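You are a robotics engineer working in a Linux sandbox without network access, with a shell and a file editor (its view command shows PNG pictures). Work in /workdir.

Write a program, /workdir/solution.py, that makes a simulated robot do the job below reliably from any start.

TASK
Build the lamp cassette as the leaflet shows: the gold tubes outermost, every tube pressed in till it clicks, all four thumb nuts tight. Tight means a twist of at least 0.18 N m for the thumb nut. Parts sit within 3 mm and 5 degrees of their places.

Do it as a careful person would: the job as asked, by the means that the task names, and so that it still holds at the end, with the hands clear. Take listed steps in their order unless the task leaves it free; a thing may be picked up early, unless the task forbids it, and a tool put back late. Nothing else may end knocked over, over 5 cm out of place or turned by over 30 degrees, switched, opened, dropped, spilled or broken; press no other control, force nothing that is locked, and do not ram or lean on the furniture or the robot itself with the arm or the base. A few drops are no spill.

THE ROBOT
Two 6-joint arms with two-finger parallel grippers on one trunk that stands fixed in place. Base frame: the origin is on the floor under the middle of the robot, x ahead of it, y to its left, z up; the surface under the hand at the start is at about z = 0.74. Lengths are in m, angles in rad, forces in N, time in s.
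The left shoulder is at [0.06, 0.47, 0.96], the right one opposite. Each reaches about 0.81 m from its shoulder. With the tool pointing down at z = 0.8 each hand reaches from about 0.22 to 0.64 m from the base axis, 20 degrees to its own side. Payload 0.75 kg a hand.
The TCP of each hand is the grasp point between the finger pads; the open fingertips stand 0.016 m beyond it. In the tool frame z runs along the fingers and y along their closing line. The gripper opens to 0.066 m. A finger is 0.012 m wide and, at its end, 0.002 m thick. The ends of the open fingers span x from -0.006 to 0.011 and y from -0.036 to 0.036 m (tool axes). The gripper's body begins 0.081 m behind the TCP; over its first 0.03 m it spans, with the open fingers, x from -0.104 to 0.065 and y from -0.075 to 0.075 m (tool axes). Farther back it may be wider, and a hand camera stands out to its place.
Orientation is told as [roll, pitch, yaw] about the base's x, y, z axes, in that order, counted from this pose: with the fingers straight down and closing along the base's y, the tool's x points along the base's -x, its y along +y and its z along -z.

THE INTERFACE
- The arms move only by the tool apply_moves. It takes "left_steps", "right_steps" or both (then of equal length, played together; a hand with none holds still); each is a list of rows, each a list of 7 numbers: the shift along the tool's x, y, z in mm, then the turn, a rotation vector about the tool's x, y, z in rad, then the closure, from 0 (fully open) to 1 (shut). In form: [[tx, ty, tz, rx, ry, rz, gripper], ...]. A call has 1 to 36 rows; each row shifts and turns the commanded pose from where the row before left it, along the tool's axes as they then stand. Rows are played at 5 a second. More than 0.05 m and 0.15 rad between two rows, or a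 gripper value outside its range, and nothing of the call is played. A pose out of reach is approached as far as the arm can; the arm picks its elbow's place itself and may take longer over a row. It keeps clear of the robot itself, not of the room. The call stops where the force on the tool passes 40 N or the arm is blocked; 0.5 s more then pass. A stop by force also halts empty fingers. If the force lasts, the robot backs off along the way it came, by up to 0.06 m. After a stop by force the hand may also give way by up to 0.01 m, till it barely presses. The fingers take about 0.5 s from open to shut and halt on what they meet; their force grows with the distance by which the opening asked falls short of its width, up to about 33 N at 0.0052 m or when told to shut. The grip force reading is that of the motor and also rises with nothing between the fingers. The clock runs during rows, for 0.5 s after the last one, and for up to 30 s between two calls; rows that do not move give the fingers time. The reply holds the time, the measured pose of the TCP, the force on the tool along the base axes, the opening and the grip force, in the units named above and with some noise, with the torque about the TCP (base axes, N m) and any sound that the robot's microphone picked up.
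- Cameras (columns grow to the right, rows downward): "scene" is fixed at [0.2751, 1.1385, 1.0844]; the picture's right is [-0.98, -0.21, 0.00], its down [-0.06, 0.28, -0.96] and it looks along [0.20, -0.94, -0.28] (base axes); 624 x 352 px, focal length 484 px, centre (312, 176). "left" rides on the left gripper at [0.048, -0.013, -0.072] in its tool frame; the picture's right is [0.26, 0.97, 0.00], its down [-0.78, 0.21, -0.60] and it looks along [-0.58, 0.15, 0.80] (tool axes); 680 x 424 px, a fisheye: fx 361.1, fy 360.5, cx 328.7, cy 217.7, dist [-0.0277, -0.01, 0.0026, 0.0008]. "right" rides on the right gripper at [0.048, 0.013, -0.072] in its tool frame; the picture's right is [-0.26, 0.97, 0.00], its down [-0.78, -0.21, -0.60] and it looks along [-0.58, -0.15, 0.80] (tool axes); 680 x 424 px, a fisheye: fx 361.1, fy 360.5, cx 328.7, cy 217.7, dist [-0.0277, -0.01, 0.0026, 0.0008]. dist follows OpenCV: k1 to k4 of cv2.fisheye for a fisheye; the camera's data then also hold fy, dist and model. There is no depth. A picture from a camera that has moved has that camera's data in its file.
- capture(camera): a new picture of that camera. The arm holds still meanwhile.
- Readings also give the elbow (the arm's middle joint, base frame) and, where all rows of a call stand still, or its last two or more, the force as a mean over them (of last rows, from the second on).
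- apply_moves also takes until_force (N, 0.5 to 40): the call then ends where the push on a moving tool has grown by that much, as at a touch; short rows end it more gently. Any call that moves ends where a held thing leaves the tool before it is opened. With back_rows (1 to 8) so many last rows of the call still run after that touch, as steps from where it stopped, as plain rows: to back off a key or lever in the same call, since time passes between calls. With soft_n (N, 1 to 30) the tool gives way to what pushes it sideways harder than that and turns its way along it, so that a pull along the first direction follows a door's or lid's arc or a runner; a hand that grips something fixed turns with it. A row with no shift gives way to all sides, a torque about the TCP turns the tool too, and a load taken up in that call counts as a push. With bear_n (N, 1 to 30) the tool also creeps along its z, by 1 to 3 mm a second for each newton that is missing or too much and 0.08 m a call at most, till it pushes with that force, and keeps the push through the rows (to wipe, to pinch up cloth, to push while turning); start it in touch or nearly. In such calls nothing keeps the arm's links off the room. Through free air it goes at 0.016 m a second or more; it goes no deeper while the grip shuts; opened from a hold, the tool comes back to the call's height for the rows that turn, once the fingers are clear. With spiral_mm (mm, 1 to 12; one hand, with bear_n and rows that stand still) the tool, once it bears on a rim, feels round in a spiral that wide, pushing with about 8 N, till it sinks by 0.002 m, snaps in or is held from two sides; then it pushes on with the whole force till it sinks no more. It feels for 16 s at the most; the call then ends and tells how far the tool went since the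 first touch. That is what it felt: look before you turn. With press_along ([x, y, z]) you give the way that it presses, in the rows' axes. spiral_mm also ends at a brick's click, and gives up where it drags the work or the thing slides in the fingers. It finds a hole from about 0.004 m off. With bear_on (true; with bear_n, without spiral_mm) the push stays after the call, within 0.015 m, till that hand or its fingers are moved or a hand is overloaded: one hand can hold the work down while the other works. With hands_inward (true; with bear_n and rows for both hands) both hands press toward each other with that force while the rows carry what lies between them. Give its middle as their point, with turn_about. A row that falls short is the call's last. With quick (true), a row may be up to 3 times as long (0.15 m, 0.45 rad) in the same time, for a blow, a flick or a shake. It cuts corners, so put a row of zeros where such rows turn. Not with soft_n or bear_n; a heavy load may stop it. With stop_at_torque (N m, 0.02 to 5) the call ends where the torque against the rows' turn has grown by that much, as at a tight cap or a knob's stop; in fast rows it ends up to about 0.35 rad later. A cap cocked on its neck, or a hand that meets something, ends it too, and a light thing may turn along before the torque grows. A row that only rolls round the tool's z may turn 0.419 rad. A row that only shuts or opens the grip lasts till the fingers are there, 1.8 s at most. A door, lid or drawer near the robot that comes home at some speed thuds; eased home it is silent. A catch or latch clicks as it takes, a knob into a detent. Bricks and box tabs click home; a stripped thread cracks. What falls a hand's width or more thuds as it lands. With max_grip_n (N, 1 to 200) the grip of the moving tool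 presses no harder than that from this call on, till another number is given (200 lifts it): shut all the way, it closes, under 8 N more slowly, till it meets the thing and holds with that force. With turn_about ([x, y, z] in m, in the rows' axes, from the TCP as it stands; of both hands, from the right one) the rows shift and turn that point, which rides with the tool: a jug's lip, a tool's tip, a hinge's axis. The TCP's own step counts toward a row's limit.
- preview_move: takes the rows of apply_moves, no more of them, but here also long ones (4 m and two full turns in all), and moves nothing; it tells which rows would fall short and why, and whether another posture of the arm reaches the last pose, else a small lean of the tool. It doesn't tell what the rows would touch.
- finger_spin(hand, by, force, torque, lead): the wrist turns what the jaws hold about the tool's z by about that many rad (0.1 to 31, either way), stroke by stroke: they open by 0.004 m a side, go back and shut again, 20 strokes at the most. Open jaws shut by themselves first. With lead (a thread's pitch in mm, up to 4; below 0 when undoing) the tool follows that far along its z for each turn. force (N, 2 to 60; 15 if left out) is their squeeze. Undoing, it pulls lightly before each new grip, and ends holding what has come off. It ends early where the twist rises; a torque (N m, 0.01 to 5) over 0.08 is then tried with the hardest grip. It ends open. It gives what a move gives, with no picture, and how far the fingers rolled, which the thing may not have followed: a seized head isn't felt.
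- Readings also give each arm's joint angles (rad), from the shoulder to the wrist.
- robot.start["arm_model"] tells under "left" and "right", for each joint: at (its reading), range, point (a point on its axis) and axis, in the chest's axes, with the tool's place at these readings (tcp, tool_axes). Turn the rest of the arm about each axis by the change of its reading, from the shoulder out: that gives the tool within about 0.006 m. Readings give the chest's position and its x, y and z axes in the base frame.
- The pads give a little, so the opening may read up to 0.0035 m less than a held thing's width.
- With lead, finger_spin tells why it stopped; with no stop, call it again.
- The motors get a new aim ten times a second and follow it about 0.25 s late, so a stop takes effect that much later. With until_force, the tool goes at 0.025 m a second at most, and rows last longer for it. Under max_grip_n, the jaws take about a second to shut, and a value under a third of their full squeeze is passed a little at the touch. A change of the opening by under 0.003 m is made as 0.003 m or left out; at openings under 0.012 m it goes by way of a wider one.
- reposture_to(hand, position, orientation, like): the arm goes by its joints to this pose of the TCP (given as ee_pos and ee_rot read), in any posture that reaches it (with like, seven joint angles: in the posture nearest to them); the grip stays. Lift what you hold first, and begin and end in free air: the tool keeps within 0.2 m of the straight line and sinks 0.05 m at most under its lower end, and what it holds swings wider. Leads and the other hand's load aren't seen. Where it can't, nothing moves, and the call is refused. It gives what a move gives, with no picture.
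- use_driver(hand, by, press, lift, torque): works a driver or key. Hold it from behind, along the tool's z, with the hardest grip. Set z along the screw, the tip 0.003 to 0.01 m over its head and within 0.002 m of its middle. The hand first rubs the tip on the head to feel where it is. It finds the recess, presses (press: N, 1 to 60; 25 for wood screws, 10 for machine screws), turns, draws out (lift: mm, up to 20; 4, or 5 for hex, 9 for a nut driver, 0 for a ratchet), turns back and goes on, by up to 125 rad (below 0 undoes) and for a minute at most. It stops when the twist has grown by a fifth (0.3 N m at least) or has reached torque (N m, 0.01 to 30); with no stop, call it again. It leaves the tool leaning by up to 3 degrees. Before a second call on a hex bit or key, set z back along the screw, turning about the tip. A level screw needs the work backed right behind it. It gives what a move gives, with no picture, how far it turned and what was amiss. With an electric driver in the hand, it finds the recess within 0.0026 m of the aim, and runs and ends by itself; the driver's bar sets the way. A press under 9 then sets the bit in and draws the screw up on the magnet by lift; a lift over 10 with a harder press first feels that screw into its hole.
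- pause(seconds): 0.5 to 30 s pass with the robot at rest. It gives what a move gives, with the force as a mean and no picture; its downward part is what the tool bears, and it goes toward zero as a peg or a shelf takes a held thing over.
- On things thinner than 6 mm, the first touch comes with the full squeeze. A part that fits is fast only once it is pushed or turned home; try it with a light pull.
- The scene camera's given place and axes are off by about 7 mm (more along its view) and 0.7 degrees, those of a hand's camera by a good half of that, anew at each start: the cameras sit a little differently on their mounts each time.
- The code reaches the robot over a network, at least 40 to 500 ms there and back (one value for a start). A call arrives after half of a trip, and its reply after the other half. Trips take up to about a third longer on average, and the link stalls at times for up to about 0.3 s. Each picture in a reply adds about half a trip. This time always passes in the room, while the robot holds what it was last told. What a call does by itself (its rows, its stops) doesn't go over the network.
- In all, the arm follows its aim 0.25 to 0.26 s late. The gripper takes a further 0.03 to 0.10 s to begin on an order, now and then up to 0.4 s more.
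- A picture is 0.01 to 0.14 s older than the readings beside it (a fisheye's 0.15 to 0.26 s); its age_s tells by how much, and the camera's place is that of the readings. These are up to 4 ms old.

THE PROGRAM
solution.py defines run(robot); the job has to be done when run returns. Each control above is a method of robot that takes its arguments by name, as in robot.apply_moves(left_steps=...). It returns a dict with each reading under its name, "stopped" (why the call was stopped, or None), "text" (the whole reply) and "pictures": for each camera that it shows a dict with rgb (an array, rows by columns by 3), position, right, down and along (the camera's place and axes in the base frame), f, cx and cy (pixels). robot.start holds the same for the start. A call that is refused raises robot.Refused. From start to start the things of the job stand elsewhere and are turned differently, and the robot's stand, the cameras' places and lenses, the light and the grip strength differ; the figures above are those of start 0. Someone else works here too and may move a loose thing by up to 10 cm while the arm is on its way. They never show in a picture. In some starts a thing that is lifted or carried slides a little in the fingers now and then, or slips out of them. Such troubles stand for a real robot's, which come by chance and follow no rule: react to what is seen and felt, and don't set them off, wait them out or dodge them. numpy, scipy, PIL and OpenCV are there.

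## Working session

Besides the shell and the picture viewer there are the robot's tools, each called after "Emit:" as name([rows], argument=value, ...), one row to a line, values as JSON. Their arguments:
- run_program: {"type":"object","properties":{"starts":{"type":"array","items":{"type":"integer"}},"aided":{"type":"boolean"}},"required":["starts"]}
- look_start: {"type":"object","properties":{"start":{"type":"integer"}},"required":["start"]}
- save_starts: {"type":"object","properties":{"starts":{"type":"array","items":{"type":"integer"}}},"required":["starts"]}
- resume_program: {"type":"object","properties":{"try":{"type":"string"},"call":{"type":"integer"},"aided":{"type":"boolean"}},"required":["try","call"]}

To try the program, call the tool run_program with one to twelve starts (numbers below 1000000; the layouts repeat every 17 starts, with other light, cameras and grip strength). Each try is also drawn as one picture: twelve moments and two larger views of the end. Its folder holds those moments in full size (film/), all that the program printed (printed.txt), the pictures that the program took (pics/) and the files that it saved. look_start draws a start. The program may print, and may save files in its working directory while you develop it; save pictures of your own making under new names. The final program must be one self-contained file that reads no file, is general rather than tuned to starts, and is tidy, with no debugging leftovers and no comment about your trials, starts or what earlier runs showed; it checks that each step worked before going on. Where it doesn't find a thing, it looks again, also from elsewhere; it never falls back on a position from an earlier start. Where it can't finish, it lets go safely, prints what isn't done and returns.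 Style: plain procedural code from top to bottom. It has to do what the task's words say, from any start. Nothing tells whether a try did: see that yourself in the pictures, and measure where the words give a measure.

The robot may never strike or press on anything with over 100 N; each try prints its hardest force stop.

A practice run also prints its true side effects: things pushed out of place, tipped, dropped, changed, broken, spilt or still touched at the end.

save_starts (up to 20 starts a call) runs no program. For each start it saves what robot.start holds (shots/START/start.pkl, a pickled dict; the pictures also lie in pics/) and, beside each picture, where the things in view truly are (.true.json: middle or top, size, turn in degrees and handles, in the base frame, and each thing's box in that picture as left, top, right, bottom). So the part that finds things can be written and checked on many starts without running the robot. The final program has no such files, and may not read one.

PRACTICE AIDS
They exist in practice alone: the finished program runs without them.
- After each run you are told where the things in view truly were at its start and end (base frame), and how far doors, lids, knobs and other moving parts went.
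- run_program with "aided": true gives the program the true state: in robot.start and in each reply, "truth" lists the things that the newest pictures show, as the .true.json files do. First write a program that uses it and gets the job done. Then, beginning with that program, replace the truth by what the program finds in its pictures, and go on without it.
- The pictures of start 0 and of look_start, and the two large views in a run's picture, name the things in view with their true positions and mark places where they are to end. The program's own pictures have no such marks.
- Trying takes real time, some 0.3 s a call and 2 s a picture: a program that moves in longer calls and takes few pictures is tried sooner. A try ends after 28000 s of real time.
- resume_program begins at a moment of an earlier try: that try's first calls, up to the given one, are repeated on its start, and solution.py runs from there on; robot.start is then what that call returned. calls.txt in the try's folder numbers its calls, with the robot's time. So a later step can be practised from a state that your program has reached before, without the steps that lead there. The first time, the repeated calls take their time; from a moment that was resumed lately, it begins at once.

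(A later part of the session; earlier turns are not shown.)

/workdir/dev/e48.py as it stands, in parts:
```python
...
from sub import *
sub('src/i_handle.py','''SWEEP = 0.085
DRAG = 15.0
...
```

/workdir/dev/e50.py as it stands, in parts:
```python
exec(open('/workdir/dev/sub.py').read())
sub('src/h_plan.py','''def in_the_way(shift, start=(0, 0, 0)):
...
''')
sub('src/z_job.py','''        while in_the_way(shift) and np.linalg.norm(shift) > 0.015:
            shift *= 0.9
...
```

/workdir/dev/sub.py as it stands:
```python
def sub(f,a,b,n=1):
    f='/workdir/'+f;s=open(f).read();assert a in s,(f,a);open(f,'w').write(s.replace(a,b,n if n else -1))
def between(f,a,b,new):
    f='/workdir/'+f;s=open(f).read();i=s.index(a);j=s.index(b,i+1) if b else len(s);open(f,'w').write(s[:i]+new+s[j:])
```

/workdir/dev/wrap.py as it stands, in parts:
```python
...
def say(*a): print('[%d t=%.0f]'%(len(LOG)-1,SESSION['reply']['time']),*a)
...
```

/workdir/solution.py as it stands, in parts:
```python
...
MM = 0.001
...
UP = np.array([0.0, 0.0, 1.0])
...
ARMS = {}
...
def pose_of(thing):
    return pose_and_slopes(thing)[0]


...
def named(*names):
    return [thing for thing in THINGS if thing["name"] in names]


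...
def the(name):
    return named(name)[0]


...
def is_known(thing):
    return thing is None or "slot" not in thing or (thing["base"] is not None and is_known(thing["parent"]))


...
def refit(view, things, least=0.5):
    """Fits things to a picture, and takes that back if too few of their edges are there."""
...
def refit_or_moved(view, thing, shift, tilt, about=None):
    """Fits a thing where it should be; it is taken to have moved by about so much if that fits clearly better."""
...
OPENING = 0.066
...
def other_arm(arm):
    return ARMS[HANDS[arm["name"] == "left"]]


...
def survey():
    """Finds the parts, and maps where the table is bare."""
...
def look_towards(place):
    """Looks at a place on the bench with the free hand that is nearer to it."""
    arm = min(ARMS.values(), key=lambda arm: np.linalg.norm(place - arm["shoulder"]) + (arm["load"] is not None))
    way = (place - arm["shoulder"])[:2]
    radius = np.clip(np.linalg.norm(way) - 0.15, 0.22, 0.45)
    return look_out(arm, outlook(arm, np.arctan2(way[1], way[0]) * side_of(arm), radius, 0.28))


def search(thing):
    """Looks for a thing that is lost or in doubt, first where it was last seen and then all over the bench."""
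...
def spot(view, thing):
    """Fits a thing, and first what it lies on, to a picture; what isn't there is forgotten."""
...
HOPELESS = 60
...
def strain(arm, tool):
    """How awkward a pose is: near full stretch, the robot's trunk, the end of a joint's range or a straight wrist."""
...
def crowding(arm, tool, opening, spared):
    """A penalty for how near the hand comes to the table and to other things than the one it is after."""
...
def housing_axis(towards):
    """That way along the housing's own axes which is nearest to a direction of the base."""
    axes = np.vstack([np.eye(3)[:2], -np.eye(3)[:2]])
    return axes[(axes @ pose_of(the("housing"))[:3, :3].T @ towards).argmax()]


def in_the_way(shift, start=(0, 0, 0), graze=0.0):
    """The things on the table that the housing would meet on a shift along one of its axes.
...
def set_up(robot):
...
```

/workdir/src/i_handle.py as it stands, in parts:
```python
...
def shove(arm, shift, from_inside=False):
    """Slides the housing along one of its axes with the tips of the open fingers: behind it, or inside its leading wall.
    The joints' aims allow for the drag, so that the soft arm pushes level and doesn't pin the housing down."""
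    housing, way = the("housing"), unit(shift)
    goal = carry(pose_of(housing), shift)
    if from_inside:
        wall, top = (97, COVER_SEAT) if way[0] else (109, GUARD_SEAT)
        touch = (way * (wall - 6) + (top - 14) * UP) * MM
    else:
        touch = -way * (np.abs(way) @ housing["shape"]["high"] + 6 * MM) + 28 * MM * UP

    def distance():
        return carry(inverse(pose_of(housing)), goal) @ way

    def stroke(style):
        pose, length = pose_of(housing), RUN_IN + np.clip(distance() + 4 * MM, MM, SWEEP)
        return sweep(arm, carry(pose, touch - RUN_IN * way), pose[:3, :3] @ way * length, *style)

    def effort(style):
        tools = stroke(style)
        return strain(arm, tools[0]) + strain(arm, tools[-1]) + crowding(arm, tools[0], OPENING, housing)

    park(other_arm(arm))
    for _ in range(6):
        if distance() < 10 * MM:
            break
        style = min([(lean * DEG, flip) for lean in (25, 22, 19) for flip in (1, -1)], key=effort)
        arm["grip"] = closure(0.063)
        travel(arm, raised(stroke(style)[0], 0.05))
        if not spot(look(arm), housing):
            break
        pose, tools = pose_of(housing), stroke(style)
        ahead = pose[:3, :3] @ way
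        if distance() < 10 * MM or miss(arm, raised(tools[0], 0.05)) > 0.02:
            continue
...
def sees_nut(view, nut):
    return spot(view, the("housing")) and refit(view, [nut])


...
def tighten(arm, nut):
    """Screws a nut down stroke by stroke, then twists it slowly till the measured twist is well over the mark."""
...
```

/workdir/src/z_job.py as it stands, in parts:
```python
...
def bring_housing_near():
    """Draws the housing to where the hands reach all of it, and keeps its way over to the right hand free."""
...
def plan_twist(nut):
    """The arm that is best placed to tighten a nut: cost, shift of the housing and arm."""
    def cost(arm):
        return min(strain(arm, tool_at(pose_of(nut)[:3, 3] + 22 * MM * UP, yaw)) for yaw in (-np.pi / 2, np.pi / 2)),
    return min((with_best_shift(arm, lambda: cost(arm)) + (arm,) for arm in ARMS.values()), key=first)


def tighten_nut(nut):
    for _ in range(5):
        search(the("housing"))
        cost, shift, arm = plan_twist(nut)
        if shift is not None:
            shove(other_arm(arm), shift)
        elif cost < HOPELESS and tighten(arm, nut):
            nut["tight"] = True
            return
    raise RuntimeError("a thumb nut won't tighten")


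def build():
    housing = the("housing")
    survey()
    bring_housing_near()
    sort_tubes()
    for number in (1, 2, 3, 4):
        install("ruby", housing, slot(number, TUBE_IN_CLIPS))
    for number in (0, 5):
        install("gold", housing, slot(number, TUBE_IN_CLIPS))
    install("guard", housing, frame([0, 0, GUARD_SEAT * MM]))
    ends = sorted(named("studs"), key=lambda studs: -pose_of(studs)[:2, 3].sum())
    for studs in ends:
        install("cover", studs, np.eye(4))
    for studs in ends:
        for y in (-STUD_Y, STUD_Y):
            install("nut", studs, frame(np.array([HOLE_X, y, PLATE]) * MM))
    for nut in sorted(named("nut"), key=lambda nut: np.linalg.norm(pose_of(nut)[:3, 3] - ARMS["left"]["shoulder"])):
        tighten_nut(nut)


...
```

Emit:
run_program(starts=[127,131,146,147], aided=true)

```text
start 127: the program ran to its end; ended at 209 s after 147 calls; force stops 0; side effects: none; picture: runs/047_start127/film.png
truly, at the start (base frame, m): cassette housing middle [0.446, 0.093, 0.771], turned -84.0 degrees; wire guard middle [0.458, -0.143, 0.753], turned -89.0 degrees; end cover middle [0.42, 0.505, 0.75], turned -90.0 degrees; end cover middle [0.443, -0.368, 0.75], turned 29.0 degrees; gold quartz tube middle [0.413, 0.362, 0.761], turned -89.0 degrees; ruby quartz tube middle [0.379, 0.361, 0.761], turned -89.0 degrees; ruby quartz tube middle [0.447, 0.363, 0.761], turned -89.0 degrees; ruby quartz tube middle [0.549, 0.365, 0.761], turned -89.0 degrees; ruby quartz tube middle [0.481, 0.363, 0.761], turned -89.0 degrees; gold quartz tube middle [0.515, 0.364, 0.761], turned -89.0 degrees; thumb nut middle [0.406, 0.609, 0.749], turned 158.0 degrees; thumb nut middle [0.254, 0.24, 0.749], turned -93.0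 degrees; thumb nut middle [0.27, 0.181, 0.749], turned -16.0 degrees; thumb nut middle [0.251, 0.013, 0.749], turned -111.0 degrees; lamp cradle middle [0.466, 0.363, 0.749], turned -89.0 degrees; cassette leaflet middle [0.735, 0.064, 0.873], turned -89.0 degrees
truly, at the end (base frame, m): cassette housing middle [0.37, 0.095, 0.771], turned -83.0 degrees; wire guard middle [0.458, -0.143, 0.753], turned -89.0 degrees; end cover middle [0.42, 0.505, 0.75], turned -90.0 degrees; end cover middle [0.443, -0.368, 0.75], turned 29.0 degrees; gold quartz tube middle [0.413, 0.362, 0.761], turned -89.0 degrees; ruby quartz tube middle [0.379, 0.361, 0.761], turned -89.0 degrees; ruby quartz tube middle [0.447, 0.363, 0.761], turned -89.0 degrees; ruby quartz tube middle [0.549, 0.365, 0.761], turned -89.0 degrees; ruby quartz tube middle [0.481, 0.363, 0.761], turned -89.0 degrees; gold quartz tube middle [0.515, 0.364, 0.761], turned -89.0 degrees; thumb nut middle [0.406, 0.609, 0.749], turned 158.0 degrees; thumb nut middle [0.254, 0.24, 0.749], turned -93.0 degrees; thumb nut middle [0.264, 0.35, 0.749], turned 0.0 degrees; thumb nut middle [0.299, 0.296, 0.749], turned 7.0 degrees; lamp cradle middle [0.466, 0.363, 0.749], turned -89.0 degrees
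calls 148 pictures 30 real 178 cpu 17

start 131: the program ran to its end; ended at 167 s after 118 calls; force stops 1, the hardest at 40 N; side effects: none; picture: runs/047_start131/film.png
truly, at the start (base frame, m): cassette housing middle [0.521, 0.173, 0.771], turned -79.0 degrees; wire guard middle [0.533, -0.064, 0.753], turned -90.0 degrees; end cover middle [0.55, 0.614, 0.75], turned -93.0 degrees; end cover middle [0.509, -0.292, 0.75], turned -28.0 degrees; gold quartz tube middle [0.502, 0.451, 0.761], turned -85.0 degrees; ruby quartz tube middle [0.468, 0.448, 0.761], turned -85.0 degrees; ruby quartz tube middle [0.536, 0.454, 0.761], turned -85.0 degrees; ruby quartz tube middle [0.638, 0.462, 0.761], turned -85.0 degrees; ruby quartz tube middle [0.57, 0.456, 0.761], turned -85.0 degrees; gold quartz tube middle [0.604, 0.459, 0.761], turned -85.0 degrees; thumb nut middle [0.5, 0.719, 0.749], turned 145.0 degrees; thumb nut middle [0.341, 0.581, 0.749], turned -75.0 degrees; thumb nut middle [0.407, 0.507, 0.749], turned 119.0 degrees; thumb nut middle [0.348, 0.524, 0.749], turned -179.0 degrees; lamp cradle middle [0.555, 0.455, 0.749], turned -85.0 degrees
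truly, at the end (base frame, m): cassette housing middle [0.422, 0.188, 0.771], turned -78.0 degrees; wire guard middle [0.536, -0.071, 0.753], turned -87.0 degrees; end cover middle [0.55, 0.614, 0.75], turned -93.0 degrees; end cover middle [0.509, -0.292, 0.75], turned -28.0 degrees; gold quartz tube middle [0.502, 0.451, 0.761], turned -85.0 degrees; ruby quartz tube middle [0.468, 0.448, 0.761], turned -85.0 degrees; ruby quartz tube middle [0.536, 0.454, 0.761], turned -85.0 degrees; ruby quartz tube middle [0.638, 0.462, 0.761], turned -85.0 degrees; ruby quartz tube middle [0.57, 0.456, 0.761], turned -85.0 degrees; gold quartz tube middle [0.604, 0.459, 0.761], turned -85.0 degrees; thumb nut middle [0.5, 0.719, 0.749], turned 145.0 degrees; thumb nut middle [0.341, 0.581, 0.749], turned -75.0 degrees; thumb nut middle [0.407, 0.507, 0.749], turned 119.0 degrees; thumb nut middle [0.348, 0.524, 0.749], turned -179.0 degrees; lamp cradle middle [0.555, 0.455, 0.749], turned -85.0 degrees
calls 119 pictures 22 real 136 cpu 13

start 146: the program ran to its end; ended at 157 s after 93 calls; force stops 0; side effects: none; picture: runs/047_start146/film.png
truly, at the start (base frame, m): cassette housing middle [0.481, 0.097, 0.771], turned -89.0 degrees; wire guard middle [0.578, -0.185, 0.753], turned -112.0 degrees; end cover middle [0.574, 0.578, 0.75], turned 78.0 degrees; end cover middle [0.613, -0.375, 0.75], turned 85.0 degrees; gold quartz tube middle [0.504, 0.372, 0.761], turned -103.0 degrees; ruby quartz tube middle [0.471, 0.38, 0.761], turned -103.0 degrees; ruby quartz tube middle [0.537, 0.365, 0.761], turned -103.0 degrees; ruby quartz tube middle [0.637, 0.343, 0.761], turned -103.0 degrees; ruby quartz tube middle [0.571, 0.357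, 0.761], turned -103.0 degrees; gold quartz tube middle [0.604, 0.35, 0.761], turned -103.0 degrees; thumb nut middle [0.34, 0.509, 0.749], turned 138.0 degrees; thumb nut middle [0.379, 0.422, 0.749], turned 4.0 degrees; thumb nut middle [0.34, 0.318, 0.749], turned 99.0 degrees; thumb nut middle [0.384, 0.307, 0.749], turned 8.0 degrees; lamp cradle middle [0.556, 0.361, 0.749], turned -103.0 degrees
truly, at the end (base frame, m): cassette housing middle [0.429, 0.112, 0.771], turned -88.0 degrees; wire guard middle [0.578, -0.185, 0.753], turned -112.0 degrees; end cover middle [0.574, 0.578, 0.75], turned 78.0 degrees; end cover middle [0.613, -0.375, 0.75], turned 85.0 degrees; gold quartz tube middle [0.504, 0.372, 0.761], turned -103.0 degrees; ruby quartz tube middle [0.471, 0.38, 0.761], turned -103.0 degrees; ruby quartz tube middle [0.537, 0.365, 0.761], turned -103.0 degrees; ruby quartz tube middle [0.637, 0.343, 0.761], turned -103.0 degrees; ruby quartz tube middle [0.571, 0.357, 0.761], turned -103.0 degrees; gold quartz tube middle [0.604, 0.35, 0.761], turned -103.0 degrees; thumb nut middle [0.34, 0.509, 0.749], turned 138.0 degrees; thumb nut middle [0.379, 0.422, 0.749], turned 4.0 degrees; thumb nut middle [0.34, 0.318, 0.749], turned 99.0 degrees; thumb nut middle [0.384, 0.307, 0.749], turned 8.0 degrees; lamp cradle middle [0.556, 0.361, 0.749], turned -103.0 degrees
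calls 94 pictures 20 real 121 cpu 12

start 147: the program ran to its end; ended at 177 s after 110 calls; force stops 1, the hardest at 40 N; side effects: none; picture: runs/047_start147/film.png
truly, at the start (base frame, m): cassette housing middle [0.484, 0.038, 0.771], turned -19.0 degrees; wire guard middle [0.419, -0.233, 0.753], turned 90.0 degrees; end cover middle [0.47, 0.522, 0.75], turned 97.0 degrees; end cover middle [0.494, -0.457, 0.75], turned -72.0 degrees; gold quartz tube middle [0.443, 0.305, 0.761], turned -90.0 degrees; ruby quartz tube middle [0.409, 0.305, 0.761], turned -90.0 degrees; ruby quartz tube middle [0.477, 0.305, 0.761], turned -90.0 degrees; ruby quartz tube middle [0.579, 0.305, 0.761], turned -90.0 degrees; ruby quartz tube middle [0.511, 0.305, 0.761], turned -90.0 degrees; gold quartz tube middle [0.545, 0.305, 0.761], turned -90.0 degrees; thumb nut middle [0.287, 0.39, 0.749], turned 95.0 degrees; thumb nut middle [0.289, 0.466, 0.749], turned -170.0 degrees; thumb nut middle [0.377, 0.443, 0.749], turned -43.0 degrees; thumb nut middle [0.308, 0.261, 0.749], turned -140.0 degrees; lamp cradle middle [0.495, 0.305, 0.749], turned -90.0 degrees
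truly, at the end (base frame, m): cassette housing middle [0.381, 0.073, 0.771], turned -19.0 degrees; wire guard middle [0.419, -0.233, 0.753], turned 90.0 degrees; end cover middle [0.47, 0.522, 0.75], turned 97.0 degrees; end cover middle [0.494, -0.457, 0.75], turned -72.0 degrees; gold quartz tube middle [0.443, 0.305, 0.761], turned -90.0 degrees; ruby quartz tube middle [0.409, 0.305, 0.761], turned -90.0 degrees; ruby quartz tube middle [0.477, 0.305, 0.761], turned -90.0 degrees; ruby quartz tube middle [0.579, 0.305, 0.761], turned -90.0 degrees; ruby quartz tube middle [0.511, 0.305, 0.761], turned -90.0 degrees; gold quartz tube middle [0.545, 0.305, 0.761], turned -90.0 degrees; thumb nut middle [0.287, 0.39, 0.749], turned 95.0 degrees; thumb nut middle [0.289, 0.466, 0.749], turned -170.0 degrees; thumb nut middle [0.377, 0.443, 0.749], turned -43.0 degrees; thumb nut middle [0.308, 0.261, 0.749], turned -140.0 degrees; lamp cradle middle [0.495, 0.305, 0.749], turned -90.0 degrees
calls 111 pictures 21 real 148 cpu 17
```

```bash
cd /workdir; for s in 127 131 146 147; do echo "== $s"; grep -E "STROKE|  row |stopped|stroke " runs/047_start$s/trace.txt | sed -e 's/  */ /g; s/\.[0-9][0-9]\([] ]\)/\1/g' | cut -c1-130 | head -42; done
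```

```text
== 127
[100 t=142] stroke left True [20.9, 2.0, 2.2] tips z 25.2 lean 29
[108 t=153] stroke left True [17.7, 2.0, 2.1] tips z 25.9 lean 26
[118 t=166] STROKE left rows 9 flip -1.0 q [-0 0 2 -0 0 1]
 row 2 s 5.9 z 27.1 lean 17.2 F 0.1 side 2.0 up 2.0 dq [-14.2 1.8 3 -24 -7 3]
 row 4 s 9.9 z 26.5 lean 17.5 F 9.8 side 3.4 up 6.1 dq [-27 1 8 -31 -34 6]
 row 6 s 15.0 z 25.1 lean 18.3 F 16.5 side 0.2 up 6.9 dq [-41 3 18 -55 -84 27]
 row 8 s 25.0 z 23.2 lean 19.6 F 17.0 side 2.0 up 5.4 dq [ -63 11 24 -111 -137 69]
 row 10 s 32.5 z 23.4 lean 20.3 F 17.9 side -2.7 up 6.6 dq [ -82 13 24 -136.4 -157 76]
[134 t=189] STROKE right rows 16 flip -1.0 q [ 0 0 1 0 0.8 -1]
 row 2 s 8.7 z 24.4 lean 16.9 F -1.7 side -4.6 up 2.4 dq [ 15 1 10 18.4 -28 -5]
 row 4 s 11.7 z 24.7 lean 17.0 F 8.7 side 3.4 up 4.7 dq [ 22 1. 10 21 -28.2 -3.4 ]
 row 6 s 11.9 z 24.2 lean 17.0 F 16.4 side 8.7 up 8.8 dq [ 24 0 12 15 -39 -0]
 row 8 s 15.4 z 23.8 lean 17.4 F 15.7 side 1.5 up 8.8 dq [ 28.3 2 12 12 -74 -8. ]
 row 10 s 21.7 z 23.4 lean 18.3 F 16.1 side -2.0 up 9.6 dq [ 36 5 13 19 -108 -12.6 ]
 row 12 s 29.9 z 22.1 lean 18.8 F 19.9 side 6.2 up 5.2 dq [ 53.2 9 14 19 -142 0]
 row 14 s 36.7 z 21.3 lean 19.4 F 18.2 side 4.9 up 4.9 dq [ 63.8 14.6 11 23 -172 3]
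 row 16 s 44.8 z 20.1 lean 20.2 F 21.6 side 8.8 up 5.8 dq [ 77 19 12 33 -202 0]
== 131
[46 t=72] stroke left True [14.1, 7.7, 2.9] tips z 26.3 lean 31
[54 t=83] stroke left True [13.2, 6.3, 2.5] tips z 24.9 lean 27
[64 t=98] STROKE left rows 9 flip -1.0 q [-0 0 2 -0 0 1]
 row 2 s 7.7 z 27.7 lean 18.1 F -0.1 side 1.3 up 3.2 dq [-19 1 3 -21 -10 -4]
 row 4 s 11.5 z 26.9 lean 18.3 F 9.2 side 1.2 up 5.9 dq [-31 1 7 -29 -31 9]
 row 6 s 16.3 z 26.1 lean 18.7 F 17.0 side -0.6 up 7.4 dq [-44.9 2.8 12 -47 -69 23]
 [68 t=102 apply_moves] stopped in row 2 (left hand): the force on the tool passed its limit at 40 N (the readings are from after 
 row 8 s 21.5 z 24.9 lean 18.8 F -0.8 side 1.1 up -2.1 dq [ -61 6 14 -54 -102 19.9 ]
[75 t=110] STROKE left rows 9 flip -1.0 q [-0 0 2 -0 0 1]
 row 2 s 6.8 z 28.0 lean 18.3 F -0.2 side 3.4 up 3.2 dq [-16.1 0 0 -16.9 -9 -2]
 row 4 s 11.1 z 27.5 lean 18.5 F 4.8 side 2.3 up 5.0 dq [-28 0 4 -25 -25 5]
 row 6 s 11.2 z 26.7 lean 18.6 F 17.6 side -3.4 up 10.9 dq [-30 0 9 -32 -40.4 14]
 row 8 s 18.8 z 25.9 lean 19.1 F 16.5 side 0.7 up 5.3 dq [-49 3 12 -56.1 -80 27]
 row 10 s 22.8 z 25.7 lean 19.2 F 16.7 side 0.2 up 7.0 dq [-62 4 13 -58 -96 19.7 ]
[91 t=133] STROKE right rows 18 flip 1.0 q [0 1 0.8 0 1 1]
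 row 2 s 9.7 z 22.8 lean 22.8 F 1.1 side 2.0 up 3.2 dq [ 15 5 2 7 -15 3]
 row 4 s 11.6 z 21.0 lean 23.0 F 1.2 side -10.6 up 2.4 dq [ 18 7 5.7 9 -29 6]
 row 6 s 11.6 z 20.8 lean 23.1 F 6.4 side -7.7 up 2.5 dq [ 17 6.6 8.8 10.4 -36 1]
 row 8 s 12.1 z 20.7 lean 23.2 F 14.4 side -5.5 up 4.4 dq [ 17 7 8 2 -70 -6]
 row 10 s 21.8 z 18.4 lean 23.7 F 14.8 side 0.2 up 3.2 dq [ 33 10 12 2 -111 -5]
 row 12 s 31.8 z 19.0 lean 24.1 F 17.8 side 4.8 up 4.3 dq [ 50 10 13 1 -141 3]
 row 14 s 40.1 z 20.0 lean 24.9 F 12.2 side -6.1 up 3.1 dq [ 60.8 13 10 2 -185 -2]
 row 16 s 52.0 z 20.1 lean 25.8 F 19.7 side 9.1 up 4.6 dq [ 78 15 12 9 -220.1 0.7 ]
 row 18 s 62.0 z 19.8 lean 26.3 F 10.8 side -8.4 up 3.5 dq [ 95 17 16 4. -271 -2]
[107 t=150] STROKE right rows 12 flip 1.0 q [0.8 1 0 0 1 2]
 row 2 s 7.4 z 24.5 lean 24.0 F 0.5 side -0.0 up 2.5 dq [ 11 5 -3 4 -10 3]
 row 4 s 12.3 z 26.2 lean 24.3 F 3.1 side 1.2 up 2.9 dq [ 18 3 -3.2 7 -15 7]
 row 6 s 12.2 z 27.4 lean 24.4 F 6.1 side -2.8 up 2.0 dq [ 16 5 -9 7 -18 5]
 row 8 s 11.6 z 24.5 lean 24.3 F 4.2 side -12.5 up 0.9 dq [ 16.9 6 -1 0 -45 -4]
 row 10 s 11.0 z 22.3 lean 24.1 F 7.6 side -12.9 up 1.0 dq [ 17 6 7 -10 -77 -12]
 row 12 s 14.7 z 26.0 lean 24.7 F 24.7 side 16.8 up 4.7 dq [ 19 9 -6 -6 -84 -10]
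== 146
[46 t=82] stroke left True [20.1, -0.2, 1.2] tips z 24.9 lean 23
[60 t=104] STROKE left rows 16 flip -1.0 q [-0 0 1 -0.4 0 1]
 row 2 s 8.6 z 26.8 lean 18.2 F -0.9 side 5.4 up 2.7 dq [-16 3 1 -19 -14 -3]
 row 4 s 9.8 z 26.3 lean 18.4 F 4.9 side 6.2 up 3.9 dq [-19 3 4 -24 -21 0]
 row 6 s 9.6 z 25.4 lean 18.3 F 14.1 side 3.6 up 7.9 dq [-20 3 8 -24 -32 4]
 row 8 s 13.8 z 24.6 lean 18.3 F 14.7 side 0.2 up 4.3 dq [-32 3 11 -23 -59 -2]
 row 10 s 19.9 z 24.7 lean 18.7 F 17.8 side -2.6 up 4.8 dq [-44 5 10 -34 -74 -0]
 row 12 s 27.5 z 24.7 lean 19.0 F 15.5 side -2.0 up 3.6 dq [-62 5 11 -41 -97 -9.2 ]
 row 14 s 35.1 z 25.1 lean 19.4 F 13.6 side 3.7 up 3.2 dq [ -78 6 11 -50.6 -125 -8.4 ]
 row 16 s 41.2 z 25.3 lean 19.9 F 16.2 side -1.8 up 5.3 dq [ -91 6 12 -62 -143 -6]
[79 t=134] STROKE right rows 17 flip -1.0 q [ 0.7 0 1.3 0 0 -1]
 row 2 s 8.9 z 24.3 lean 15.7 F 6.8 side 9.9 up 3.4 dq [ 17 5 0 5 -15 7]
 row 4 s 10.4 z 23.8 lean 16.2 F 4.0 side -5.8 up 5.3 dq [ 17.7 6 4.2 12.7 -28 -8]
 row 6 s 10.6 z 23.0 lean 16.2 F 16.2 side 1.4 up 8.3 dq [ 18 6 6 10 -37 -9]
 row 8 s 16.5 z 22.6 lean 17.1 F 17.7 side 1.1 up 8.0 dq [ 25 6 9 11 -78 -12]
 row 10 s 25.5 z 22.1 lean 18.2 F 15.8 side -1.1 up 4.0 dq [ 37 9 10 17.3 -121 -11.5 ]
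 row 12 s 33.3 z 21.5 lean 18.9 F 13.8 side -2.9 up 2.8 dq [ 50 11 13 15 -160 -6]
 row 14 s 43.7 z 23.0 lean 20.0 F 14.7 side -1.9 up 3.6 dq [ 65 11 13 23 -195.6 1]
 row 16 s 54.1 z 21.9 lean 20.9 F 21.3 side 10.2 up 4.4 dq [ 84 15 16 23 -238 11]
 row 18 s 59.6 z 22.0 lean 21.5 F 19.6 side 6.3 up 4.4 dq [ 92 17 16.5 26 -259 12.5 ]
== 147
[46 t=81] stroke left True [15.3, -4.6, 1.6] tips z 33.5 lean 29
[54 t=98] stroke left True [14.4, -3.4, 1.9] tips z 34.5 lean 30
[64 t=114] STROKE left rows 24 flip 1.0 q [-0.4 0.6 1 -0 0 -1]
 row 2 s 7.4 z 26.4 lean 25.1 F 0.1 side 3.5 up 2.5 dq [-15 0 5 -10 -8.7 -7.5 ]
 row 4 s 11.2 z 25.1 lean 25.2 F 4.8 side 6.6 up 2.0 dq [-23 0 11.4 -16 -15 -9.5 ]
 row 6 s 11.4 z 25.0 lean 25.3 F 12.6 side 0.7 up 1.4 dq [-23 0 11.6 -17 -14 -10]
 row 8 s 11.3 z 24.7 lean 24.9 F 17.7 side -3.8 up 2.1 dq [-26 0 12 -10 -16 -17]
 row 10 s 20.9 z 24.5 lean 24.8 F 16.7 side -5.9 up 2.3 dq [-49 0 10 -11 -24 -38]
 row 12 s 28.2 z 24.4 lean 24.8 F 17.8 side -5.8 up 3.5 dq [-66 1 9 -17 -37 -48]
 row 14 s 35.2 z 24.8 lean 25.0 F 15.1 side -1.5 up 3.6 dq [-80 0 11 -31 -55 -45.9 ]
 row 16 s 44.5 z 25.1 lean 25.1 F 16.2 side 3.9 up 2.1 dq [-102 0 10 -40 -72 -54]
 row 18 s 51.7 z 24.7 lean 25.1 F 15.7 side -3.9 up 3.6 dq [-119 1 11.7 -44 -81 -66]
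 row 20 s 59.4 z 24.9 lean 25.1 F 15.7 side -6.2 up 3.7 dq [-136 1 11 -51 -94 -71]
 row 22 s 66.9 z 25.1 lean 25.0 F 16.0 side -0.4 up 2.3 dq [-155 0 12 -57 -119.1 -76]
 row 24 s 75.5 z 25.4 lean 25.2 F 16.3 side 0.7 up 3.1 dq [-174 0 11 -70 -138 -74]
[87 t=146] STROKE right rows 16 flip -1.0 q [ 0 0 1 0 0 -0]
 row 2 s 7.6 z 27.3 lean 12.0 F -2.5 side -0.1 up 3.9 dq [ 8 2 0 5 -36 -0]
 row 4 s 8.4 z 26.6 lean 12.7 F 8.8 side -0.9 up 13.3 dq [ 8 0 10 11 -57 -7]
 [90 t=150 apply_moves] stopped in row 2 (right hand): the force on the tool passed its limit at 40 N (the readings are from after
 row 6 s 10.9 z 26.4 lean 13.8 F -2.2 side -1.2 up -1.0 dq [ 8 -1 17 20 -82 -19]
[97 t=158] STROKE right rows 16 flip -1.0 q [ 0 0 1.8 0 0 -0]
 row 2 s 8.0 z 26.7 lean 12.3 F -4.7 side -1.7 up 2.6 dq [ 8 3 0 8 -38 -2]
 row 4 s 8.9 z 26.3 lean 12.8 F 11.9 side 0.4 up 13.2 dq [ 8 2.5 5 15 -51 -9]
 row 6 s 15.5 z 25.9 lean 15.0 F 17.4 side 1.1 up 7.7 dq [ 12 2.7 15 21 -104 -18]
 row 8 s 23.4 z 24.8 lean 17.0 F 21.5 side 1.7 up 9.8 dq [ 18.6 8 18 26 -153 -19]
 row 10 s 34.5 z 24.1 lean 19.9 F 14.3 side -0.6 up 4.9 dq [ 26 17 19 51 -217 -35]
 row 12 s 42.6 z 23.0 lean 21.9 F 20.0 side 1.1 up 5.7 dq [ 36 25 22 59 -268 -36]
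 row 14 s 52.2 z 21.7 lean 24.6 F 18.6 side 1.6 up 5.3 dq [ 40 38 23 106 -327 -80]
 row 16 s 61.6 z 22.3 lean 27.0 F 18.7 side 2.6 up 6.7 dq [ 50 46 24 129.6 -385 -106]
```

```bash
cd /workdir; cat > dev/e51.py <<'EOF'
exec(open('/workdir/dev/sub.py').read())
f='src/i_handle.py'
sub(f,'''    The joints' aims allow for the drag, so that the soft arm pushes level and doesn't pin the housing down."""''',
'''    The fingers lean by more than they taper and the joints' aims allow for the drag, or they would pin it down."""''')
sub(f,'''        touch = (way * (wall - 6) + (top - 14) * UP) * MM
''','''        touch, leans = (way * (wall - 6) + (top - 14) * UP) * MM, (25, 22, 19)
''')
sub(f,'''        touch = -way * (np.abs(way) @ housing["shape"]["high"] + 6 * MM) + 28 * MM * UP
''','''        touch, leans = -way * (np.abs(way) @ housing["shape"]["high"] + 6 * MM) + 32 * MM * UP, (34, 31, 28)
''')
sub(f,'''        tools = stroke(style)
        return strain(arm, tools[0]) + strain(arm, tools[-1]) + crowding(arm, tools[0], OPENING, housing)
''','''        return sum(strain(arm, tool) + crowding(arm, tool, OPENING, housing) for tool in stroke(style)[::7])
''')
sub(f,"for lean in (25, 22, 19) for flip","for lean in leans for flip")
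sub(f,'''    return spot(view, the("housing")) and refit(view, [nut])
''','''    return spot(view, the("housing")) and refit_or_moved(view, nut, (2, 2, 0.5), (0, 0, 0))
''')
between('src/z_job.py','def tighten_nut','def build','''def tighten_nut(nut):
    """Tightens a nut; the housing is first pushed within reach if need be, and is looked at anew after a failure."""
    housing = the("housing")
    for _ in range(3):
        search(housing)
        cost, shift, arm = plan_twist(nut)
        if shift is not None:
            shove(other_arm(arm), shift)
        elif cost < HOPELESS and tighten(arm, nut):
            nut["tight"] = True
            return
        elif is_known(housing):
            look_towards(pose_of(housing)[:3, 3])


''')
sub('src/z_job.py','''    for nut in sorted(named("nut"), key=lambda nut: np.linalg.norm(pose_of(nut)[:3, 3] - ARMS["left"]["shoulder"])):
        tighten_nut(nut)
''','''    nuts = sorted(named("nut"), key=lambda nut: np.linalg.norm(pose_of(nut)[:3, 3] - ARMS["left"]["shoulder"]))
    for nut in 3 * nuts:
        if not nut["tight"]:
            tighten_nut(nut)
    if not all(nut["tight"] for nut in nuts):
        raise RuntimeError("a thumb nut won't tighten")
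''')
EOF
python3 dev/e51.py
cat > x/push4.py <<'EOF'
def build():
    global play
    survey(); bring_housing_near()
    outer = play
    def logged(arm, aims, rest=0, pace=1.0, **o):
        if pace == 0.12: say('START lean %.0f flip %d q %s' % (np.degrees(np.arccos(-pose_of(arm)[2, 2])), np.sign(pose_of(arm)[2, 0]), arm["q"]))
        return outer(arm, aims, rest, pace, **o)
    play = logged
    for hand, y, d in (("left", -1, 0.07), ("right", 1, 0.12), ("left", -1, 0.12), ("right", 1, 0.06), ("left", -1, 0.06), ("right", 1, 0.06)):
        search(the("housing"))
        shift = housing_axis([0, y, 0]) * d
        while in_the_way(shift, graze=0.05) and np.linalg.norm(shift) > 0.015: shift *= 0.9
        shove(ARMS[hand], shift)
def run(robot):
    set_up(robot); build()
EOF
cat src/[a-z]_*.py x/push4.py dev/wrap.py > solution.py; python3 -m py_compile solution.py
```

```text
(no output)
```

Emit:
run_program(starts=[120,127,131,139,146,147], aided=true)

```text
start 120: the program ran to its end; ended at 310 s after 163 calls; force stops 0; side effects: none; picture: runs/048_start120/film.png
truly, at the start (base frame, m): cassette housing middle [0.536, 0.099, 0.771], turned -94.0 degrees; wire guard middle [0.512, -0.146, 0.753], turned -91.0 degrees; end cover middle [0.483, 0.607, 0.75], turned -144.0 degrees; end cover middle [0.53, -0.351, 0.75], turned 91.0 degrees; gold quartz tube middle [0.492, 0.355, 0.761], turned -90.0 degrees; ruby quartz tube middle [0.458, 0.355, 0.761], turned -90.0 degrees; ruby quartz tube middle [0.526, 0.355, 0.761], turned -90.0 degrees; ruby quartz tube middle [0.628, 0.355, 0.761], turned -90.0 degrees; ruby quartz tube middle [0.56, 0.355, 0.761], turned -90.0 degrees; gold quartz tube middle [0.594, 0.355, 0.761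], turned -90.0 degrees; thumb nut middle [0.404, 0.406, 0.749], turned -73.0 degrees; thumb nut middle [0.343, 0.35, 0.749], turned 100.0 degrees; thumb nut middle [0.398, 0.298, 0.749], turned 5.0 degrees; thumb nut middle [0.362, 0.188, 0.749], turned 47.0 degrees; lamp cradle middle [0.545, 0.355, 0.749], turned -90.0 degrees
truly, at the end (base frame, m): cassette housing middle [0.427, 0.116, 0.771], turned -94.0 degrees; wire guard middle [0.512, -0.146, 0.753], turned -91.0 degrees; end cover middle [0.483, 0.607, 0.75], turned -144.0 degrees; end cover middle [0.53, -0.351, 0.75], turned 91.0 degrees; gold quartz tube middle [0.492, 0.355, 0.761], turned -90.0 degrees; ruby quartz tube middle [0.458, 0.355, 0.761], turned -90.0 degrees; ruby quartz tube middle [0.526, 0.355, 0.761], turned -90.0 degrees; ruby quartz tube middle [0.628, 0.355, 0.761], turned -90.0 degrees; ruby quartz tube middle [0.56, 0.355, 0.761], turned -90.0 degrees; gold quartz tube middle [0.594, 0.355, 0.761], turned -90.0 degrees; thumb nut middle [0.404, 0.406, 0.749], turned -73.0 degrees; thumb nut middle [0.343, 0.35, 0.749], turned 100.0 degrees; thumb nut middle [0.398, 0.298, 0.749], turned 5.0 degrees; thumb nut middle [0.357, 0.459, 0.749], turned -163.0 degrees; lamp cradle middle [0.545, 0.355, 0.749], turned -90.0 degrees
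calls 164 pictures 34 real 251 cpu 20

start 127: the program ran to its end; ended at 309 s after 184 calls; force stops 0; side effects: none; picture: runs/048_start127/film.png
truly, at the start (base frame, m): cassette housing middle [0.446, 0.093, 0.771], turned -84.0 degrees; wire guard middle [0.458, -0.143, 0.753], turned -89.0 degrees; end cover middle [0.42, 0.505, 0.75], turned -90.0 degrees; end cover middle [0.443, -0.368, 0.75], turned 29.0 degrees; gold quartz tube middle [0.413, 0.362, 0.761], turned -89.0 degrees; ruby quartz tube middle [0.379, 0.361, 0.761], turned -89.0 degrees; ruby quartz tube middle [0.447, 0.363, 0.761], turned -89.0 degrees; ruby quartz tube middle [0.549, 0.365, 0.761], turned -89.0 degrees; ruby quartz tube middle [0.481, 0.363, 0.761], turned -89.0 degrees; gold quartz tube middle [0.515, 0.364, 0.761], turned -89.0 degrees; thumb nut middle [0.406, 0.609, 0.749], turned 158.0 degrees; thumb nut middle [0.254, 0.24, 0.749], turned -93.0 degrees; thumb nut middle [0.27, 0.181, 0.749], turned -16.0 degrees; thumb nut middle [0.251, 0.013, 0.749], turned -111.0 degrees; lamp cradle middle [0.466, 0.363, 0.749], turned -89.0 degrees; cassette leaflet middle [0.735, 0.064, 0.873], turned -89.0 degrees
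truly, at the end (base frame, m): cassette housing middle [0.367, 0.097, 0.771], turned -83.0 degrees; wire guard middle [0.458, -0.143, 0.753], turned -89.0 degrees; end cover middle [0.42, 0.505, 0.75], turned -90.0 degrees; end cover middle [0.443, -0.368, 0.75], turned 29.0 degrees; gold quartz tube middle [0.413, 0.362, 0.761], turned -89.0 degrees; ruby quartz tube middle [0.379, 0.361, 0.761], turned -89.0 degrees; ruby quartz tube middle [0.447, 0.363, 0.761], turned -89.0 degrees; ruby quartz tube middle [0.549, 0.365, 0.761], turned -89.0 degrees; ruby quartz tube middle [0.481, 0.363, 0.761], turned -89.0 degrees; gold quartz tube middle [0.515, 0.364, 0.761], turned -89.0 degrees; thumb nut middle [0.406, 0.609, 0.749], turned 158.0 degrees; thumb nut middle [0.254, 0.24, 0.749], turned -93.0 degrees; thumb nut middle [0.259, 0.35, 0.749], turned 0.0 degrees; thumb nut middle [0.295, 0.296, 0.749], turned 8.0 degrees; lamp cradle middle [0.466, 0.363, 0.749], turned -89.0 degrees
calls 185 pictures 38 real 260 cpu 18

start 131: the program ran to its end; ended at 265 s after 146 calls; force stops 0; side effects: none; picture: runs/048_start131/film.png
truly, at the start (base frame, m): cassette housing middle [0.521, 0.173, 0.771], turned -79.0 degrees; wire guard middle [0.533, -0.064, 0.753], turned -90.0 degrees; end cover middle [0.55, 0.614, 0.75], turned -93.0 degrees; end cover middle [0.509, -0.292, 0.75], turned -28.0 degrees; gold quartz tube middle [0.502, 0.451, 0.761], turned -85.0 degrees; ruby quartz tube middle [0.468, 0.448, 0.761], turned -85.0 degrees; ruby quartz tube middle [0.536, 0.454, 0.761], turned -85.0 degrees; ruby quartz tube middle [0.638, 0.462, 0.761], turned -85.0 degrees; ruby quartz tube middle [0.57, 0.456, 0.761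], turned -85.0 degrees; gold quartz tube middle [0.604, 0.459, 0.761], turned -85.0 degrees; thumb nut middle [0.5, 0.719, 0.749], turned 145.0 degrees; thumb nut middle [0.341, 0.581, 0.749], turned -75.0 degrees; thumb nut middle [0.407, 0.507, 0.749], turned 119.0 degrees; thumb nut middle [0.348, 0.524, 0.749], turned -179.0 degrees; lamp cradle middle [0.555, 0.455, 0.749], turned -85.0 degrees
truly, at the end (base frame, m): cassette housing middle [0.423, 0.187, 0.771], turned -79.0 degrees; wire guard middle [0.534, -0.065, 0.753], turned -90.0 degrees; end cover middle [0.55, 0.614, 0.75], turned -93.0 degrees; end cover middle [0.509, -0.292, 0.75], turned -28.0 degrees; gold quartz tube middle [0.502, 0.451, 0.761], turned -85.0 degrees; ruby quartz tube middle [0.468, 0.448, 0.761], turned -85.0 degrees; ruby quartz tube middle [0.536, 0.454, 0.761], turned -85.0 degrees; ruby quartz tube middle [0.638, 0.462, 0.761], turned -85.0 degrees; ruby quartz tube middle [0.57, 0.456, 0.761], turned -85.0 degrees; gold quartz tube middle [0.604, 0.459, 0.761], turned -85.0 degrees; thumb nut middle [0.5, 0.719, 0.749], turned 145.0 degrees; thumb nut middle [0.341, 0.581, 0.749], turned -75.0 degrees; thumb nut middle [0.407, 0.507, 0.749], turned 119.0 degrees; thumb nut middle [0.348, 0.524, 0.749], turned -179.0 degrees; lamp cradle middle [0.555, 0.455, 0.749], turned -85.0 degrees
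calls 147 pictures 31 real 223 cpu 18

start 139: the program ran to its end; ended at 297 s after 146 calls; force stops 0; side effects: none; picture: runs/048_start139/film.png
truly, at the start (base frame, m): cassette housing middle [0.46, 0.1, 0.771], turned -90.0 degrees; wire guard middle [0.534, -0.183, 0.753], turned 8.0 degrees; end cover middle [0.529, 0.506, 0.75], turned -93.0 degrees; end cover middle [0.387, -0.359, 0.75], turned 87.0 degrees; gold quartz tube middle [0.413, 0.354, 0.761], turned -90.0 degrees; ruby quartz tube middle [0.379, 0.354, 0.761], turned -90.0 degrees; ruby quartz tube middle [0.447, 0.354, 0.761], turned -90.0 degrees; ruby quartz tube middle [0.549, 0.353, 0.761], turned -90.0 degrees; ruby quartz tube middle [0.481, 0.354, 0.761], turned -90.0 degrees; gold quartz tube middle [0.515, 0.353, 0.761], turned -90.0 degrees; thumb nut middle [0.309, 0.302, 0.749], turned -147.0 degrees; thumb nut middle [0.366, 0.566, 0.749], turned -167.0 degrees; thumb nut middle [0.366, 0.493, 0.749], turned 148.0 degrees; thumb nut middle [0.637, 0.094, 0.749], turned -39.0 degrees; lamp cradle middle [0.465, 0.354, 0.749], turned -90.0 degrees
truly, at the end (base frame, m): cassette housing middle [0.377, 0.109, 0.771], turned -89.0 degrees; wire guard middle [0.534, -0.183, 0.753], turned 8.0 degrees; end cover middle [0.529, 0.506, 0.75], turned -93.0 degrees; end cover middle [0.387, -0.359, 0.75], turned 87.0 degrees; gold quartz tube middle [0.413, 0.354, 0.761], turned -90.0 degrees; ruby quartz tube middle [0.379, 0.354, 0.761], turned -90.0 degrees; ruby quartz tube middle [0.447, 0.354, 0.761], turned -90.0 degrees; ruby quartz tube middle [0.549, 0.353, 0.761], turned -90.0 degrees; ruby quartz tube middle [0.481, 0.354, 0.761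], turned -90.0 degrees; gold quartz tube middle [0.515, 0.353, 0.761], turned -90.0 degrees; thumb nut middle [0.309, 0.302, 0.749], turned -147.0 degrees; thumb nut middle [0.366, 0.566, 0.749], turned -167.0 degrees; thumb nut middle [0.366, 0.493, 0.749], turned 148.0 degrees; thumb nut middle [0.637, 0.094, 0.749], turned -39.0 degrees; lamp cradle middle [0.465, 0.354, 0.749], turned -90.0 degrees
calls 147 pictures 31 real 239 cpu 22

start 146: the program ran to its end; ended at 288 s after 146 calls; force stops 0; side effects: none; picture: runs/048_start146/film.png
truly, at the start (base frame, m): cassette housing middle [0.481, 0.097, 0.771], turned -89.0 degrees; wire guard middle [0.578, -0.185, 0.753], turned -112.0 degrees; end cover middle [0.574, 0.578, 0.75], turned 78.0 degrees; end cover middle [0.613, -0.375, 0.75], turned 85.0 degrees; gold quartz tube middle [0.504, 0.372, 0.761], turned -103.0 degrees; ruby quartz tube middle [0.471, 0.38, 0.761], turned -103.0 degrees; ruby quartz tube middle [0.537, 0.365, 0.761], turned -103.0 degrees; ruby quartz tube middle [0.637, 0.343, 0.761], turned -103.0 degrees; ruby quartz tube middle [0.571, 0.357, 0.761], turned -103.0 degrees; gold quartz tube middle [0.604, 0.35, 0.761], turned -103.0 degrees; thumb nut middle [0.34, 0.509, 0.749], turned 138.0 degrees; thumb nut middle [0.379, 0.422, 0.749], turned 4.0 degrees; thumb nut middle [0.34, 0.318, 0.749], turned 99.0 degrees; thumb nut middle [0.384, 0.307, 0.749], turned 8.0 degrees; lamp cradle middle [0.556, 0.361, 0.749], turned -103.0 degrees
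truly, at the end (base frame, m): cassette housing middle [0.43, 0.113, 0.771], turned -88.0 degrees; wire guard middle [0.578, -0.185, 0.753], turned -112.0 degrees; end cover middle [0.574, 0.578, 0.75], turned 78.0 degrees; end cover middle [0.613, -0.375, 0.75], turned 85.0 degrees; gold quartz tube middle [0.504, 0.372, 0.761], turned -103.0 degrees; ruby quartz tube middle [0.471, 0.38, 0.761], turned -103.0 degrees; ruby quartz tube middle [0.537, 0.365, 0.761], turned -103.0 degrees; ruby quartz tube middle [0.637, 0.343, 0.761], turned -103.0 degrees; ruby quartz tube middle [0.571, 0.357, 0.761], turned -103.0 degrees; gold quartz tube middle [0.604, 0.35, 0.761], turned -103.0 degrees; thumb nut middle [0.34, 0.509, 0.749], turned 138.0 degrees; thumb nut middle [0.379, 0.422, 0.749], turned 4.0 degrees; thumb nut middle [0.34, 0.318, 0.749], turned 99.0 degrees; thumb nut middle [0.384, 0.307, 0.749], turned 8.0 degrees; lamp cradle middle [0.556, 0.361, 0.749], turned -103.0 degrees
calls 147 pictures 32 real 226 cpu 18

start 147: the program ran to its end; ended at 332 s after 167 calls; force stops 0; side effects: none; picture: runs/048_start147/film.png
truly, at the start (base frame, m): cassette housing middle [0.484, 0.038, 0.771], turned -19.0 degrees; wire guard middle [0.419, -0.233, 0.753], turned 90.0 degrees; end cover middle [0.47, 0.522, 0.75], turned 97.0 degrees; end cover middle [0.494, -0.457, 0.75], turned -72.0 degrees; gold quartz tube middle [0.443, 0.305, 0.761], turned -90.0 degrees; ruby quartz tube middle [0.409, 0.305, 0.761], turned -90.0 degrees; ruby quartz tube middle [0.477, 0.305, 0.761], turned -90.0 degrees; ruby quartz tube middle [0.579, 0.305, 0.761], turned -90.0 degrees; ruby quartz tube middle [0.511, 0.305, 0.761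], turned -90.0 degrees; gold quartz tube middle [0.545, 0.305, 0.761], turned -90.0 degrees; thumb nut middle [0.287, 0.39, 0.749], turned 95.0 degrees; thumb nut middle [0.289, 0.466, 0.749], turned -170.0 degrees; thumb nut middle [0.377, 0.443, 0.749], turned -43.0 degrees; thumb nut middle [0.308, 0.261, 0.749], turned -140.0 degrees; lamp cradle middle [0.495, 0.305, 0.749], turned -90.0 degrees
truly, at the end (base frame, m): cassette housing middle [0.372, 0.054, 0.771], turned -22.0 degrees; wire guard middle [0.419, -0.233, 0.753], turned 90.0 degrees; end cover middle [0.47, 0.522, 0.75], turned 97.0 degrees; end cover middle [0.494, -0.457, 0.75], turned -72.0 degrees; gold quartz tube middle [0.443, 0.305, 0.761], turned -90.0 degrees; ruby quartz tube middle [0.409, 0.305, 0.761], turned -90.0 degrees; ruby quartz tube middle [0.477, 0.305, 0.761], turned -90.0 degrees; ruby quartz tube middle [0.579, 0.305, 0.761], turned -90.0 degrees; ruby quartz tube middle [0.511, 0.305, 0.761], turned -90.0 degrees; gold quartz tube middle [0.545, 0.305, 0.761], turned -90.0 degrees; thumb nut middle [0.287, 0.39, 0.749], turned 95.0 degrees; thumb nut middle [0.289, 0.466, 0.749], turned -170.0 degrees; thumb nut middle [0.377, 0.443, 0.749], turned -43.0 degrees; thumb nut middle [0.308, 0.261, 0.749], turned -140.0 degrees; lamp cradle middle [0.495, 0.305, 0.749], turned -90.0 degrees
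calls 168 pictures 33 real 274 cpu 28
```

```bash
cd /workdir; for s in 120 127 131 139 146 147; do echo "== $s"; grep -E "START|stopped|stroke " runs/048_start$s/trace.txt | sed -e 's/^\[[^]]*\] //; s/  */ /g' | awk '/^START/{st=$3" "$5;next} {print st" | "$0; st=""}' | sed -e 's/stroke //; s/tips //' | cut -c1-100 | paste -sd';' | fold -w 240; done
```

```text
== 120
 | left True [10.9, 5.3, 2.1] z 27.2 lean 28; | left True [7.6, 8.1, 2.5] z 25.2 lean 27;34 1 | left True [-1.2, 18.7, 4.3] z 30.1 lean 35;24 -1 | right True [-3.1, -18.4, 5.5] z 23.3 lean 32;34 1 | left True [3.5, 16.8, 4.3] z 30.3 lean 34
;24 -1 | right True [-0.1, -15.9, 4.7] z 23.6 lean 32;34 1 | left True [3.3, 17.1, 3.4] z 29.6 lean 35;24 -1 | right True [-0.6, -17.4, 5.1] z 24.9 lean 32
== 127
 | left True [20.7, 1.6, 3.5] z 26.9 lean 28; | left True [16.7, 2.5, 1.2] z 26.0 lean 26;33 1 | left True [0.0, 15.9, 6.2] z 30.6 lean 35;26 -1 | right True [4.3, -14.4, 6.1] z 27.3 lean 30;33 1 | left True [-0.5, 14.0, 4.9] z 30.4 lean 36
;26 -1 | right True [4.3, -16.0, 5.8] z 28.4 lean 29;33 1 | left True [-3.2, 16.3, 4.4] z 27.9 lean 35;26 -1 | right True [1.9, -17.2, 5.9] z 27.6 lean 29
== 131
 | left True [11.7, 10.1, 2.4] z 26.0 lean 30; | left True [13.2, 6.6, 5.1] z 24.8 lean 27;33 1 | left True [-2.7, 17.8, 5.6] z 30.2 lean 34;32 1 | right True [6.1, -18.6, 4.7] z 23.2 lean 35;33 1 | right True [-9.4, -28.6, 5.4] z 25.6 lean
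 34;33 1 | left True [-1.9, 17.6, 5.8] z 30.4 lean 35;32 1 | right True [9.8, -11.4, 4.9] z 28.7 lean 36;33 1 | left True [-4.4, 17.1, 5.6] z 30.0 lean 35;32 1 | right True [9.8, -11.8, 3.0] z 27.6 lean 36
== 139
 | left True [17.5, 3.0, 2.4] z 25.3 lean 31; | left True [11.0, 7.1, 2.9] z 25.1 lean 27;33 1 | left True [-1.3, 16.0, 2.6] z 27.0 lean 35;24 -1 | right True [-2.5, -25.1, 4.8] z 22.3 lean 32;26 -1 | right True [2.4, -15.1, 5.2] z 29.3 lea
n 29;30 -1 | left True [-0.7, 21.7, 4.5] z 26.7 lean 32;24 -1 | right True [-1.1, -23.0, 4.2] z 20.9 lean 32;26 1 | left True [-0.3, 23.0, 5.6] z 26.4 lean 29;24 -1 | right True [-1.3, -25.8, 5.2] z 20.3 lean 32
== 146
 | left True [15.6, 7.1, 2.6] z 24.9 lean 23;33 1 | left True [1.5, 16.3, 3.6] z 29.9 lean 35;25 -1 | right True [1.6, -21.9, 4.7] z 21.3 lean 30;27 -1 | right True [-1.5, -19.7, 5.3] z 28.5 lean 29;33 1 | left True [-7.2, 25.3, 5.6] z 25.8
 lean 34;25 -1 | right True [-7.0, -25.0, 4.9] z 20.7 lean 30;33 1 | left True [-0.1, 17.2, 3.8] z 28.7 lean 35;25 -1 | right True [1.0, -22.2, 4.5] z 23.0 lean 31
== 147
 | left True [15.3, -1.7, 2.4] z 35.2 lean 29; | left True [15.4, -2.7, 0.9] z 34.3 lean 30;34 1 | left True [7.4, 15.3, 3.7] z 30.5 lean 34;25 1 | right True [-9.2, -23.3, 8.0] z 21.7 lean 42;24 -1 | right True [-4.8, -12.0, 5.1] z 28.1 le
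an 31;34 1 | left True [5.9, 16.9, 4.1] z 28.1 lean 34;34 1 | left True [8.8, 14.0, 4.1] z 30.5 lean 34;25 1 | right True [-11.9, -25.8, 7.3] z 21.2 lean 42;25 -1 | right True [-3.4, -13.3, 5.9] z 29.7 lean 31;34 1 | left True [6.0, 21.3, 2
.8] z 27.9 lean 34;25 1 | right True [-10.3, -23.8, 6.8] z 19.3 lean 42;24 -1 | right True [-3.6, -14.7, 7.2] z 28.7 lean 32
```

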